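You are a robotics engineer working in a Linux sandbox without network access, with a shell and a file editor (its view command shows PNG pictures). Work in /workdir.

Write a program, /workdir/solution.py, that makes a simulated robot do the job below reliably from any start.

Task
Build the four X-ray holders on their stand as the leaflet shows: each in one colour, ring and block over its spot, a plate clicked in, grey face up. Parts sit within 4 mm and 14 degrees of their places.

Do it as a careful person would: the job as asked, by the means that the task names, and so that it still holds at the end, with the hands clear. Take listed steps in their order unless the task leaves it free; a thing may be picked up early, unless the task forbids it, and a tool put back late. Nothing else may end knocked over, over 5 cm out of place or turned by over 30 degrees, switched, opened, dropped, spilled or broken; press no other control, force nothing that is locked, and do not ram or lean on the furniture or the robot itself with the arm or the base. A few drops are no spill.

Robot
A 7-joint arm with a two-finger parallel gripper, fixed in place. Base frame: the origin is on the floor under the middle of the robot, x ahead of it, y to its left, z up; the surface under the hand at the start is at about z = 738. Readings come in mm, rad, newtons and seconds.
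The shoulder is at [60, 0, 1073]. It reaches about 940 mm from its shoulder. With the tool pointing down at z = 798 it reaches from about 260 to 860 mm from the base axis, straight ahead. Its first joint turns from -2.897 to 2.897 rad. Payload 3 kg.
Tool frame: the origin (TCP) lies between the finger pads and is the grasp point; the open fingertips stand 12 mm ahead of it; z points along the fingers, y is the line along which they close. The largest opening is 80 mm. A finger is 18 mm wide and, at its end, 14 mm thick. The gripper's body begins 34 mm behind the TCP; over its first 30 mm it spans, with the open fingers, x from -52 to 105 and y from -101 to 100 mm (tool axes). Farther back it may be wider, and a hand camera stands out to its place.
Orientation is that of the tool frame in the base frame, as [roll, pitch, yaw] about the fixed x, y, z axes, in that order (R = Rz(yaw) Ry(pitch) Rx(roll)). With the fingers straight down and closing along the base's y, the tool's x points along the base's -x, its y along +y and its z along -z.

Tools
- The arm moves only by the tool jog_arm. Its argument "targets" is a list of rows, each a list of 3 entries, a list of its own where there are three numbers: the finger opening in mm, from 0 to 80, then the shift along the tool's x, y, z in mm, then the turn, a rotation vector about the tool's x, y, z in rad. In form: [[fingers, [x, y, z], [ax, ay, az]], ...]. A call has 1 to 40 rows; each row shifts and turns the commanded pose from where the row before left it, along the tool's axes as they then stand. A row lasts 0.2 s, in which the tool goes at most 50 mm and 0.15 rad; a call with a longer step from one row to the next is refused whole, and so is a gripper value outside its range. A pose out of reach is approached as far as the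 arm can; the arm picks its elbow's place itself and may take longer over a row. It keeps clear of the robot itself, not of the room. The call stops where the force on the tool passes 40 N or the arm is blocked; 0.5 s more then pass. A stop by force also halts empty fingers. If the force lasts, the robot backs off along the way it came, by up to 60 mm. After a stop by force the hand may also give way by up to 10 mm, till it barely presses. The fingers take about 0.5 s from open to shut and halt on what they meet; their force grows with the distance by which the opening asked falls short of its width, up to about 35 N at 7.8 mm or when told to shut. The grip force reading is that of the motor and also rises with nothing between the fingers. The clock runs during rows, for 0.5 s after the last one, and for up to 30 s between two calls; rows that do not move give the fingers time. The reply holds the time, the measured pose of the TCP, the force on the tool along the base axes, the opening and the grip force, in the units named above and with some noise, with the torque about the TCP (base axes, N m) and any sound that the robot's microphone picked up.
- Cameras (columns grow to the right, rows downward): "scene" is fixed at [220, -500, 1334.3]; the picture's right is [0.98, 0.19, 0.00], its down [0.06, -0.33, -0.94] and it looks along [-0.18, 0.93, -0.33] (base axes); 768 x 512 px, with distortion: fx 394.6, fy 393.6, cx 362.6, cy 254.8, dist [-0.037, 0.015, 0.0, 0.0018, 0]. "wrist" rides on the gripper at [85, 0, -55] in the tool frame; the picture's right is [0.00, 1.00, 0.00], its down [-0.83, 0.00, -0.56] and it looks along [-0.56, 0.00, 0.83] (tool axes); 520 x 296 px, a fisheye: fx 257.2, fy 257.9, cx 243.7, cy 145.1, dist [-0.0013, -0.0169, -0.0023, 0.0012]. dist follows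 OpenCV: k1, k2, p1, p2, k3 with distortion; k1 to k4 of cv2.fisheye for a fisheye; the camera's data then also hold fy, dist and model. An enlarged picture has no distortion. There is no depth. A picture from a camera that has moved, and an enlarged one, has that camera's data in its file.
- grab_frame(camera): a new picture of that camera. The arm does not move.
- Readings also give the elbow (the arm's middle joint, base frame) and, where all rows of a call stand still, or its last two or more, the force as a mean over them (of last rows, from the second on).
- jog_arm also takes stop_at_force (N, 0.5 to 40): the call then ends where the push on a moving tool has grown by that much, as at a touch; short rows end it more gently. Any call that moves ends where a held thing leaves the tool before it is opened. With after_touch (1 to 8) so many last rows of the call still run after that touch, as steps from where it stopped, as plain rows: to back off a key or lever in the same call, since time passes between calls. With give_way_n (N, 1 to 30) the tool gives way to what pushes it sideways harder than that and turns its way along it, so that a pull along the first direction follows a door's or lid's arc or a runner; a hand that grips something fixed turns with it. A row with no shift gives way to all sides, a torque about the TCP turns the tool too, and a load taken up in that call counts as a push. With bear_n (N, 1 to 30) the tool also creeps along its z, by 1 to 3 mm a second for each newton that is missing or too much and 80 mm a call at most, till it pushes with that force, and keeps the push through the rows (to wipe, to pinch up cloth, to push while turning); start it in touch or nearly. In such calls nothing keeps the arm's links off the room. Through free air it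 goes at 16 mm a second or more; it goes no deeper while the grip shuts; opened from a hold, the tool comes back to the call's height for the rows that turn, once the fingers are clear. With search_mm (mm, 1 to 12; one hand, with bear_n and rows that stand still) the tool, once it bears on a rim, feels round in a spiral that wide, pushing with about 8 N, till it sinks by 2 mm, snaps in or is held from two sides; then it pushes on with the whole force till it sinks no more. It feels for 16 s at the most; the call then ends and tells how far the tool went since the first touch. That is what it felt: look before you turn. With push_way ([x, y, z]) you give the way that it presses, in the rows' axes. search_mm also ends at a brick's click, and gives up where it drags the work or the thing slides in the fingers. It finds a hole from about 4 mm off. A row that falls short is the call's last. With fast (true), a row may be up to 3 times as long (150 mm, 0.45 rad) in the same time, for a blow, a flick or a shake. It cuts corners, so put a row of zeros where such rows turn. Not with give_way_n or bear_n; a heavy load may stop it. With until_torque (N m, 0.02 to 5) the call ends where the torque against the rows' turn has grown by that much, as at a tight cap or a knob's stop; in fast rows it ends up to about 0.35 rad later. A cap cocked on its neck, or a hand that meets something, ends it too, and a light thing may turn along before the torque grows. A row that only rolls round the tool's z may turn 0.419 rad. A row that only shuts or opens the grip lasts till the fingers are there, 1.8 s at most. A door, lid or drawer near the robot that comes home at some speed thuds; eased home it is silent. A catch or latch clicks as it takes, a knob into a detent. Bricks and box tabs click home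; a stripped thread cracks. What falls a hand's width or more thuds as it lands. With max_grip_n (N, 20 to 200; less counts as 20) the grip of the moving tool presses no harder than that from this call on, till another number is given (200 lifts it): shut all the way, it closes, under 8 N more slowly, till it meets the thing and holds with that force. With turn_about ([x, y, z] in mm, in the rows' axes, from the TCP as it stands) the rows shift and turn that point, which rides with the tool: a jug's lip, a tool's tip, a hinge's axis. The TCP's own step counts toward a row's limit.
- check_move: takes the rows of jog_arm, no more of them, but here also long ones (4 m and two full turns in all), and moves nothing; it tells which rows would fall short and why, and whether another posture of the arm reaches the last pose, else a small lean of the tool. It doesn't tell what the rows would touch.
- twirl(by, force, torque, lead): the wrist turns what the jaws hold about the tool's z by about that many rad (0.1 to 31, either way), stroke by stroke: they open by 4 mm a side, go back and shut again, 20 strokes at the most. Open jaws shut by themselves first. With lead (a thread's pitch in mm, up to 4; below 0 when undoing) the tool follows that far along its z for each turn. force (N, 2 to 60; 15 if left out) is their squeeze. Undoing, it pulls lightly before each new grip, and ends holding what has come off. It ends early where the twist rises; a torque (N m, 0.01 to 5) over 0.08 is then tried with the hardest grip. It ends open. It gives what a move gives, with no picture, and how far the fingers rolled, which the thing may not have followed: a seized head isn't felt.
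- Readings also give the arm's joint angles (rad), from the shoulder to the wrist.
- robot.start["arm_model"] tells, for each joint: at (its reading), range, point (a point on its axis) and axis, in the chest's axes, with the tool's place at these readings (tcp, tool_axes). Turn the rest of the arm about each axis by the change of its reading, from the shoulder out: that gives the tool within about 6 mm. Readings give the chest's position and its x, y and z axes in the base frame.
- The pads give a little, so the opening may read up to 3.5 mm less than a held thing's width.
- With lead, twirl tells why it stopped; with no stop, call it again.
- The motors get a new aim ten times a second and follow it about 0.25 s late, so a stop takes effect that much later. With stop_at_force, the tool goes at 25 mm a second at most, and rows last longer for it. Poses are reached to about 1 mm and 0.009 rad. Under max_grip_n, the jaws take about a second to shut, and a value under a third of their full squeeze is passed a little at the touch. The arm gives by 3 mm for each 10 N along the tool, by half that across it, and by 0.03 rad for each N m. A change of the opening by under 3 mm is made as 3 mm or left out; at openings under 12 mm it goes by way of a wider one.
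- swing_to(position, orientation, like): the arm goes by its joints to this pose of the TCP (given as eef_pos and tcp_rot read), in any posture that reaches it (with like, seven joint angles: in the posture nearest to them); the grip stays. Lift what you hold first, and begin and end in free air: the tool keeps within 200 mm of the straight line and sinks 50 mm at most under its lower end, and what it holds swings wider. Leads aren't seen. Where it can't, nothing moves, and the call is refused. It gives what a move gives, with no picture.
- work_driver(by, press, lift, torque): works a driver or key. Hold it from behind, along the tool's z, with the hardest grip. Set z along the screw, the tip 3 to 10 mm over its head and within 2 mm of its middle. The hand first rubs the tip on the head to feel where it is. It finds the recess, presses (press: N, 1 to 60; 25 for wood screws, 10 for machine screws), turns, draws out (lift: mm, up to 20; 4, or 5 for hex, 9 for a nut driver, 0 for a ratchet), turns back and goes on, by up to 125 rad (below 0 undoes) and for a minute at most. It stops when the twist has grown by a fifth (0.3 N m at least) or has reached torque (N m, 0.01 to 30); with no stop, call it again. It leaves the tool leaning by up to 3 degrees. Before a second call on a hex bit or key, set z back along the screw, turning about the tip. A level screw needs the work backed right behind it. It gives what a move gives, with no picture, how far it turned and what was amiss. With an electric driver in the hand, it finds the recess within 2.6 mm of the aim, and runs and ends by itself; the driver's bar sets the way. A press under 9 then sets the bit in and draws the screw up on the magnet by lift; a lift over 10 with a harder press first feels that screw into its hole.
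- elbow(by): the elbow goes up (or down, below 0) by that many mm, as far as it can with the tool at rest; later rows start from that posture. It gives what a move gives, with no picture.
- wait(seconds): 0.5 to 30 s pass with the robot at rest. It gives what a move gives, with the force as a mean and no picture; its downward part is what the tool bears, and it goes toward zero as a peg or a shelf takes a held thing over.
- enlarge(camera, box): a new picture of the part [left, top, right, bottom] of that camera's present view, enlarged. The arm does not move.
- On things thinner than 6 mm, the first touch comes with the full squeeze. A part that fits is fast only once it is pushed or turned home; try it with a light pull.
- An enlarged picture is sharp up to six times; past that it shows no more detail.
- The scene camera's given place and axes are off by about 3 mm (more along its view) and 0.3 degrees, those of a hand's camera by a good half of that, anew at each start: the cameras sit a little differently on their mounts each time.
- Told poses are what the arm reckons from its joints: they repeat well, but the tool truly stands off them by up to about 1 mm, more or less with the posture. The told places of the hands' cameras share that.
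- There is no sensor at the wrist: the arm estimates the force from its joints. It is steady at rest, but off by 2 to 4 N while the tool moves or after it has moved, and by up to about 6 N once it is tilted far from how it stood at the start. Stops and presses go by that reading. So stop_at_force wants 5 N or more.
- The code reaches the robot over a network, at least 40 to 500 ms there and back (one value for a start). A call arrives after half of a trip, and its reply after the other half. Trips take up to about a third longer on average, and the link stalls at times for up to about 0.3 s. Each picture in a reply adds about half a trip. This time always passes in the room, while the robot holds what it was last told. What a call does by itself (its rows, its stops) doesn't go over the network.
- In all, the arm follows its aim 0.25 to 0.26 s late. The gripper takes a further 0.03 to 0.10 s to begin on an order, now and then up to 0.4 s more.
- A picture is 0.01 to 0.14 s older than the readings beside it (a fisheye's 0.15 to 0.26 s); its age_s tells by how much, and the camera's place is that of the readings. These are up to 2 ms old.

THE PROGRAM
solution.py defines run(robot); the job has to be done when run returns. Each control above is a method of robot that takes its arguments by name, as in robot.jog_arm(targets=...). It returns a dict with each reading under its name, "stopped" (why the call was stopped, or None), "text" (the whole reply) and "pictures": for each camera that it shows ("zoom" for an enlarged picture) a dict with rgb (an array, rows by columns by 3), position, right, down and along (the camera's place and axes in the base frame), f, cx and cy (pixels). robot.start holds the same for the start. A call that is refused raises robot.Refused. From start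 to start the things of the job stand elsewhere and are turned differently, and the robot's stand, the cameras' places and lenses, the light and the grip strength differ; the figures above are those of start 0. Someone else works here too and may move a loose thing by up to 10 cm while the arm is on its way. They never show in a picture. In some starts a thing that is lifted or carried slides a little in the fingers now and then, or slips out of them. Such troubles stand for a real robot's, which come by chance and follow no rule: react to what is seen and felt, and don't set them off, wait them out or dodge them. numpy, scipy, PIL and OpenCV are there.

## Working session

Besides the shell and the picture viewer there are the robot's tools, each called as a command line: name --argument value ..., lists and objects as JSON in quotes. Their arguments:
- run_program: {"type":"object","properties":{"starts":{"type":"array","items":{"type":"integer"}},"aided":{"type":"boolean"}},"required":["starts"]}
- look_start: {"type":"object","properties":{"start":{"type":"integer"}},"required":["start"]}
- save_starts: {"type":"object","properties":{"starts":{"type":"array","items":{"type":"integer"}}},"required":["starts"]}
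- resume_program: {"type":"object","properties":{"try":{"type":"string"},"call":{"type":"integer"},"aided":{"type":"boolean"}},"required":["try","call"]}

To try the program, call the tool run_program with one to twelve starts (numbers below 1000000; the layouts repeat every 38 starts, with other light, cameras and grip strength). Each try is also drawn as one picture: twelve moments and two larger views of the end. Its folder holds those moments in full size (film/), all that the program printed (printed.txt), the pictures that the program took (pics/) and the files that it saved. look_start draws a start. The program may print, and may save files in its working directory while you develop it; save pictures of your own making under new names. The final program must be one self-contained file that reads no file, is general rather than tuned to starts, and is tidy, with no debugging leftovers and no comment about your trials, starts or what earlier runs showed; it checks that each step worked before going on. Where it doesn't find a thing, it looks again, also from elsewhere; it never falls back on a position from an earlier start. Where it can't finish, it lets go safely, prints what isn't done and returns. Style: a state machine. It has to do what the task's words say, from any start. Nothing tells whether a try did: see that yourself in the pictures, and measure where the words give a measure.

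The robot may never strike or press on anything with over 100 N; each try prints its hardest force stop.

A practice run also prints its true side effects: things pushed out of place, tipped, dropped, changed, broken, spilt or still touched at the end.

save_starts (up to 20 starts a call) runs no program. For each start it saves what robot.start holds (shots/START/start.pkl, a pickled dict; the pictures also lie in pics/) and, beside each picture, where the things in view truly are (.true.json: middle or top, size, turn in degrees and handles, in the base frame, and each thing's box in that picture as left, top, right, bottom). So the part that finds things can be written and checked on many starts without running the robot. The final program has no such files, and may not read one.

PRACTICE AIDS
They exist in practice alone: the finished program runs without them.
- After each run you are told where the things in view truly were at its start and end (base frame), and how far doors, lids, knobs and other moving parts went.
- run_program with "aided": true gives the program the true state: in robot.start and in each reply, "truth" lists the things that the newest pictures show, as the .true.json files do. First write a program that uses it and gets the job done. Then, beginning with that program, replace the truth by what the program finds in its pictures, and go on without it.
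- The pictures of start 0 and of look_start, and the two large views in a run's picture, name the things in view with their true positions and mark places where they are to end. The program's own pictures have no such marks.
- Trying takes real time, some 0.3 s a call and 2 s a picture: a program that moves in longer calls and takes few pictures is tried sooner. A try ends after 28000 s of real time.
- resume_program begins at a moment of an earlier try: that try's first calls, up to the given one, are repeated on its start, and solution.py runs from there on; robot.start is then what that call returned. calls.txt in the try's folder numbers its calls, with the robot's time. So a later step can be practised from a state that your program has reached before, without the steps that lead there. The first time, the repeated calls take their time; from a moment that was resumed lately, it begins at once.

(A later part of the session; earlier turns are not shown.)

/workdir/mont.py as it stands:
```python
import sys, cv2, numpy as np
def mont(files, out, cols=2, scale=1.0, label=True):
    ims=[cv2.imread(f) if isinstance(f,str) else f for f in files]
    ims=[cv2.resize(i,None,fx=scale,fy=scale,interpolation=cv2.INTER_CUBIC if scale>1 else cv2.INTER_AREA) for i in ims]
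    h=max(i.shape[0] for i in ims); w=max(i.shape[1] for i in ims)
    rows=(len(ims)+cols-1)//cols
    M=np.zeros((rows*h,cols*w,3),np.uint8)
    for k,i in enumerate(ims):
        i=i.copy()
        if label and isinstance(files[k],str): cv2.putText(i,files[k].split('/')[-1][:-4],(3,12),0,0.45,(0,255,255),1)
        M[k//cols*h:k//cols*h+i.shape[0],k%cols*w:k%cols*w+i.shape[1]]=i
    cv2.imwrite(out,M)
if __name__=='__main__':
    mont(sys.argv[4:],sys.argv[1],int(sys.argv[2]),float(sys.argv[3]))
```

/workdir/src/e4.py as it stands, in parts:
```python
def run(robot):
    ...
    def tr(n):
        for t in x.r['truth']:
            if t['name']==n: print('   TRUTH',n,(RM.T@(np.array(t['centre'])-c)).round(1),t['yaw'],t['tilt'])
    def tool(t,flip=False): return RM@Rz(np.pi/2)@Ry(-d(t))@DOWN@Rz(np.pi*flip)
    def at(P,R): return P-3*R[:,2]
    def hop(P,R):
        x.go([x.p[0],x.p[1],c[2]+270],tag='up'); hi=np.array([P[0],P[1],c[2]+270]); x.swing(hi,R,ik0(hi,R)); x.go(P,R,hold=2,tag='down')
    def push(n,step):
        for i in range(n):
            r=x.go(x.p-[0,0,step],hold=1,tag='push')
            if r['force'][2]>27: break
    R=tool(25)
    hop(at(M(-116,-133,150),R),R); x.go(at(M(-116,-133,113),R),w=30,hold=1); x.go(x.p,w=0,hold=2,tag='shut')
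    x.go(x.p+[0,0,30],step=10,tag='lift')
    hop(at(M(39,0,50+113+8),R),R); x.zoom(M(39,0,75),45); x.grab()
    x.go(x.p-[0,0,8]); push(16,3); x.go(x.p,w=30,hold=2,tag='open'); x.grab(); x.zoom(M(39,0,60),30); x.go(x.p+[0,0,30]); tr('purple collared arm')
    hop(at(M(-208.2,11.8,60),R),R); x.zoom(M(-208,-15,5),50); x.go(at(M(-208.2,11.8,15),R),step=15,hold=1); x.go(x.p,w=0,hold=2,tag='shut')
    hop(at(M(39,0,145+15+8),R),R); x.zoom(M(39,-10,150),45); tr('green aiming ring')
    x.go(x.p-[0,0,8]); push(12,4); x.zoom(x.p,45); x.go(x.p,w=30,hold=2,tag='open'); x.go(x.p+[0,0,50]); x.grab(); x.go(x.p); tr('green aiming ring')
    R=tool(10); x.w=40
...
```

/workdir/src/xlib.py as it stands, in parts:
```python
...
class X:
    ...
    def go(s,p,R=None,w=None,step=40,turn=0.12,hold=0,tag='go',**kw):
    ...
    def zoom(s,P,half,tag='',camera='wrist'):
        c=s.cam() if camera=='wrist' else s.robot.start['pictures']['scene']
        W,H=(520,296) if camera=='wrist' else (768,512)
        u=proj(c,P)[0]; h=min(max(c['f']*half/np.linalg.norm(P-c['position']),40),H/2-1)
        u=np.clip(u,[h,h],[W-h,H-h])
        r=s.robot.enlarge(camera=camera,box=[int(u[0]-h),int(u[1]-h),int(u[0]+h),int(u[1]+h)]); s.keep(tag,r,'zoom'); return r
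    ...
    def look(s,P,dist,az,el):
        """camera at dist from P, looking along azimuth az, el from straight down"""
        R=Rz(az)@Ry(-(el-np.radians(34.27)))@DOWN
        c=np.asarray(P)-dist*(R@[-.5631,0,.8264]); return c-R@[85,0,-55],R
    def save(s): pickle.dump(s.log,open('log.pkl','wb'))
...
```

View /workdir/tmp/a.png

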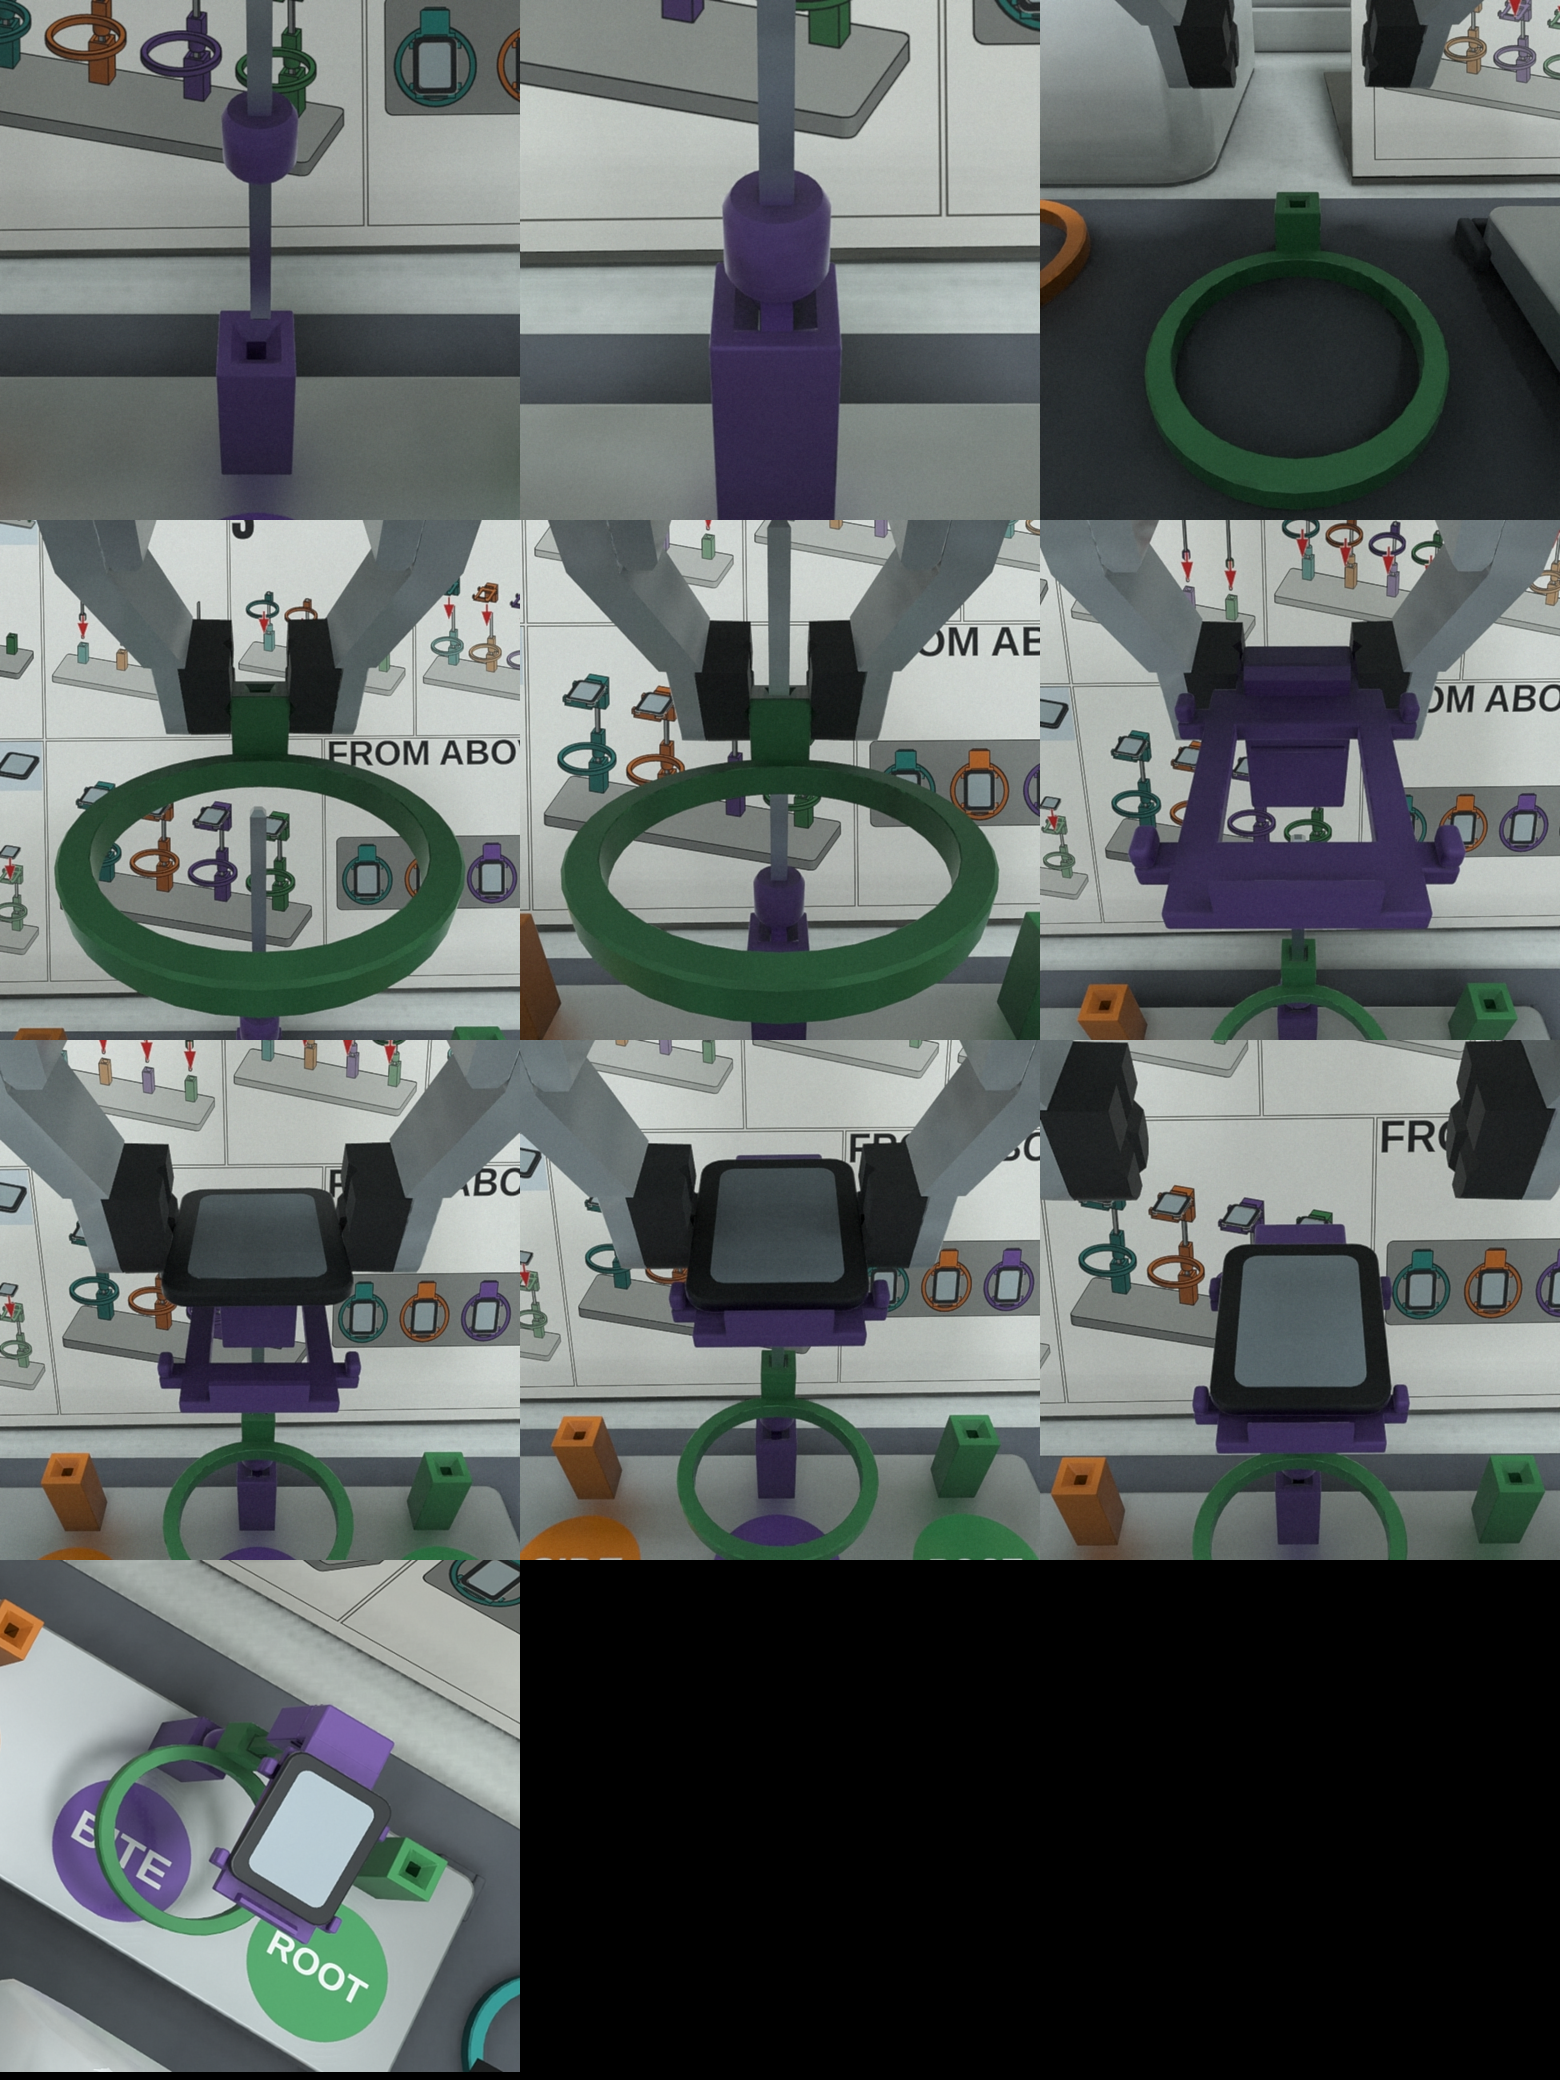

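```bash
cd /workdir; tail -5 runs/007_start2/calls.txt; python3 - <<'E'
s=open('src/e4.py').read()
s=s[:s.index("    R=tool(25)")]
open('src/e4h.py','w').write(s)
E
cat > src/e5.py <<'E'
    R=tool(10); x.go(M(39,-36,185),R,w=0,hold=3)
    x.go(M(39,-21,172),R,hold=1); push(14,1.5); x.zoom(x.p+[0,0,-12],40); x.go(M(39,-36,195),w=50,hold=2); x.zoom(M(39,-36,150),40); x.go(x.p); tr('purple holder block'); tr('sleeved plate')
    p,R=x.look(M(39,-30,150),170,-0.6407+np.pi/2+d(85),d(85)); hop(p,R); x.zoom(M(39,-30,148),38); x.zoom(M(39,-25,100),70)
    x.save()
E
cat src/xlib.py src/xkin.py src/e4h.py src/e5.py > solution.py
```

```text
122 168.4 s jog_arm
123 168.8 s enlarge
124 170.0 s jog_arm
125 171.6 s jog_arm
126 171.9 s enlarge
```

resume_program --try "007_start2" --call 126 --aided true

```text
start 2: the program ran to its end; ended at 204 s after 25 calls; force stops 0; side effects: none; picture: runs/008_start2/film.png
truly, at the start (base frame, mm): teal collared arm middle [370.0, 449.0, 817.0], turned -37.0 degrees; teal aiming ring middle [645.0, 386.0, 764.0], turned -37.0 degrees; teal holder block middle [695.0, 207.0, 760.0], turned 177.0 degrees; orange collared arm middle [325.0, 389.0, 817.0], turned -37.0 degrees; orange aiming ring middle [250.0, 704.0, 764.0], turned 147.0 degrees; orange holder block middle [556.0, 326.0, 761.0], turned 168.0 degrees; purple collared arm middle [318.0, 488.0, 817.0], turned -37.0 degrees; purple aiming ring middle [736.0, 306.0, 764.0], turned -125.0 degrees; purple holder block middle [238.0, 531.0, 779.0], turned -37.0 degrees; green collared arm middle [273.0, 427.0, 817.0], turned -37.0 degrees; green aiming ring middle [312.0, 635.0, 764.0], turned -37.0 degrees; green holder block middle [211.0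, 427.0, 761.0], turned 11.0 degrees; sleeved plate middle [442.0, 395.0, 765.0], turned -37.0 degrees; sleeved plate middle [395.0, 331.0, 765.0], turned -37.0 degrees; sleeved plate middle [502.0, 350.0, 765.0], turned -37.0 degrees; sleeved plate middle [455.0, 286.0, 765.0], turned -37.0 degrees
truly, at the end (base frame, mm): teal collared arm middle [370.0, 449.0, 817.0], turned -37.0 degrees; teal aiming ring middle [645.0, 386.0, 764.0], turned -37.0 degrees; teal holder block middle [695.0, 207.0, 760.0], turned 177.0 degrees; orange collared arm middle [325.0, 389.0, 817.0], turned -37.0 degrees; orange aiming ring middle [250.0, 704.0, 764.0], turned 147.0 degrees; orange holder block middle [556.0, 326.0, 761.0], turned 168.0 degrees; purple collared arm middle [520.0, 502.0, 831.0], turned -37.0 degrees; purple holder block middle [503.0, 480.0, 889.0], turned -37.0 degrees; green collared arm middle [273.0, 427.0, 817.0], turned -37.0 degrees; green aiming ring middle [502.0, 478.0, 829.0], turned -37.0 degrees; green holder block middle [211.0, 427.0, 761.0], turned 11.0 degrees; sleeved plate middle [442.0, 395.0, 765.0], turned -37.0 degrees; sleeved plate middle [395.0, 331.0, 765.0], turned -37.0 degrees; sleeved plate middle [502.0, 350.0, 765.0], turned -37.0 degrees; sleeved plate middle [496.0, 469.0, 907.0], turned -2.0 degrees; holder stand middle [473.0, 503.0, 780.0], turned -37.0 degrees
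go t 174.3 [ 38.2 -36.2 184.1] cmdz 185.0 F [ 0.6 -1.1 -0.3] w 0.0 21.7 None {'mean force': [-0.33, -0.34, -0.64]}
go t 175.5 [ 38.3 -21.3 171.9] cmdz 172.0 F [-0.8 -0.8 -1.8] w 0.0 20.9 None {}
push t 176.7 [ 38.4 -21.5 170.6] cmdz 170.5 F [-0.8 -0.8 -1.4] w 0.0 21.5 None {}
push t 177.9 [ 38.3 -21.4 168.9] cmdz 169.0 F [-0.6 -0.8 -0.7] w 0.0 21.0 None {}
push t 179.1 [ 38.3 -21.5 168.4] cmdz 167.5 F [-0.4 -1.6  1. ] w 0.0 21.5 None {}
push t 180.3 [ 38.4 -21.8 167.8] cmdz 166.0 F [-0.3 -1.7  3.3] w 0.0 20.6 None {}
push t 181.5 [ 38.5 -21.7 167.7] cmdz 164.5 F [-0.2 -1.9  4.8] w 0.0 21.1 None {}
push t 182.7 [ 38.7 -21.4 167.4] cmdz 163.0 F [-0.2 -2.2  7.8] w 0.0 21.4 None {}
push t 183.9 [ 39.  -20.8 167.3] cmdz 161.5 F [-0.9 -2.7  9.9] w 0.0 21.2 None {}
push t 185.1 [ 38.5 -20.8 167.2] cmdz 160.0 F [-0.8 -2.7 11.5] w 0.0 20.4 None {}
push t 186.4 [ 38.6 -20.8 167. ] cmdz 158.5 F [-0.8 -3.7 15.1] w 0.0 20.8 None {}
push t 187.6 [ 38.7 -21.1 166.9] cmdz 157.0 F [-0.8 -3.3 16.6] w 0.0 21.0 None {}
push t 188.8 [ 38.9 -21.  166.7] cmdz 155.5 F [-0.7 -4.4 19.2] w 0.0 21.1 None {}
push t 190.1 [ 39.  -21.  166.6] cmdz 154.0 F [-0.9 -4.8 21. ] w 0.0 20.7 None {}
push t 191.3 [ 39.1 -20.6 166.4] cmdz 152.5 F [-1.5 -5.6 23.6] w 0.0 21.4 None {}
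push t 192.5 [ 39.1 -20.2 166.7] cmdz 151.0 F [-1.7 -5.  23.3] w 0.0 21.3 None {}
go t 194.6 [ 37.8 -36.8 194.4] cmdz 195.0 F [-0.5 -1.6 -2.3] w 49.7 0.1 None {'mean force': [-1.27, -0.94, -1.93]}
go t 196.1 [ 37.8 -36.8 194.4] cmdz 195.0 F [-0.5 -1.6 -2.4] w 49.7 0.0 None {'mean force': [-1.36, -1.03, -2.31]}
   TRUTH purple holder block [ 37.8 -28.8 134.2] -37.0 3
   TRUTH sleeved plate [  39.7 -133.4   10.2] -37.0 0
   TRUTH sleeved plate [  40.3 -212.8   10.2] -37.0 0
   TRUTH sleeved plate [ 114.7 -133.6   10.2] -37.0 0
   TRUTH sleeved plate [ 38.8 -41.8 152.2] -2.0 4
up t 197.4 [ 38.  -37.3 269.4] cmdz 270.0 F [ 0.  -2.7 -1.5] w 49.7 0.0 None {}
swing t 201.2 [112.  -35.8 269.8] cmdz 270.0 F [-1.2 -1.3 -2.3] w 49.7 0.0 None {}
down t 202.8 [111.9 -36.5 195.9] cmdz 195.8 F [-1.9 -3.2 -1.3] w 49.7 0.1 None {'mean force': [-3.08, -1.2, -1.85]}
```

```bash
cd /workdir; cat > showlog.py <<'E'
import pickle,cv2,sys
from mont import mont
L=pickle.load(open(f'runs/{sys.argv[1]}/log.pkl','rb'))
mont([d['rgb'][::-1,::-1,::-1] if d['rgb'].shape[1]==520 else d['rgb'][:,124:644,::-1] for d in L if 'model' not in d],'tmp/a.png',int(sys.argv[2]),float(sys.argv[3]))
E
./py showlog.py 008_start2 4 0.8
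```

```text
(no output)
```

View /workdir/tmp/a.png

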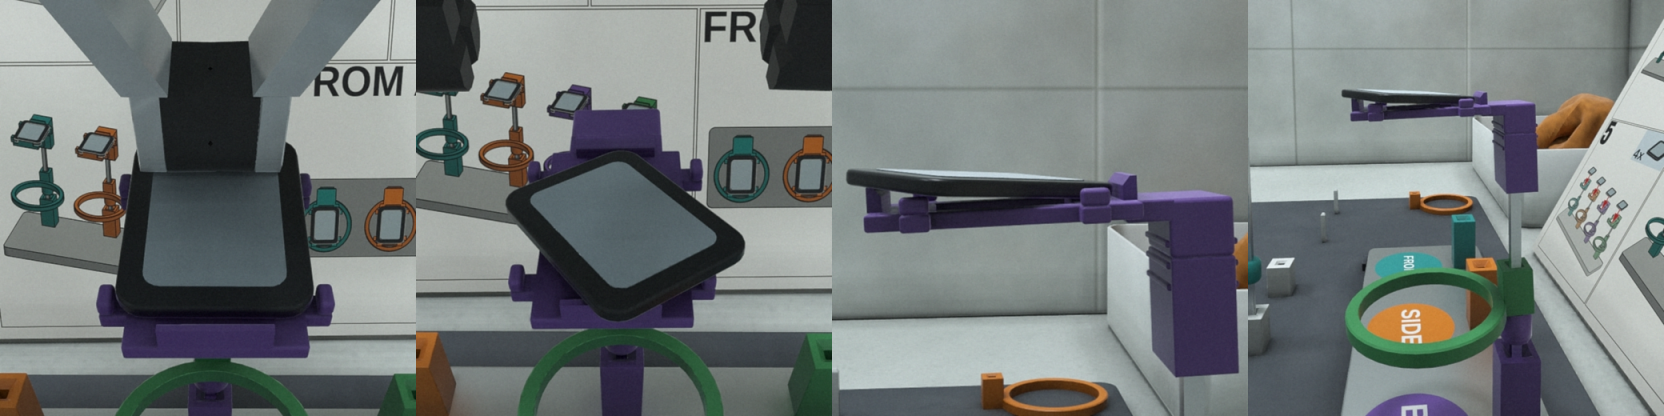

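```bash
cd /workdir; python3 - <<'E'
import pickle,cv2
from mont import mont
A=pickle.load(open('runs/008_start2/log.pkl','rb')); B=pickle.load(open('runs/005_start2/log.pkl','rb'))
def cr(d,u,v,h=45): 
    a=cv2.copyMakeBorder(d['rgb'][::-1,::-1,::-1].copy(),h,h,h,h,0)[v:v+2*h,u:u+2*h]
    return cv2.resize((255*(a/255.)**0.7).astype('uint8'),(450,450),interpolation=cv2.INTER_CUBIC)
mont([cr(A[2],360,240),cr(A[2],65,255),cr(B[33],380,265),cr(B[33],220,45),cr(B[24],155,195),cr(B[24],450,270)],'tmp/a.png',3)
E
```

```text
(no output)
```

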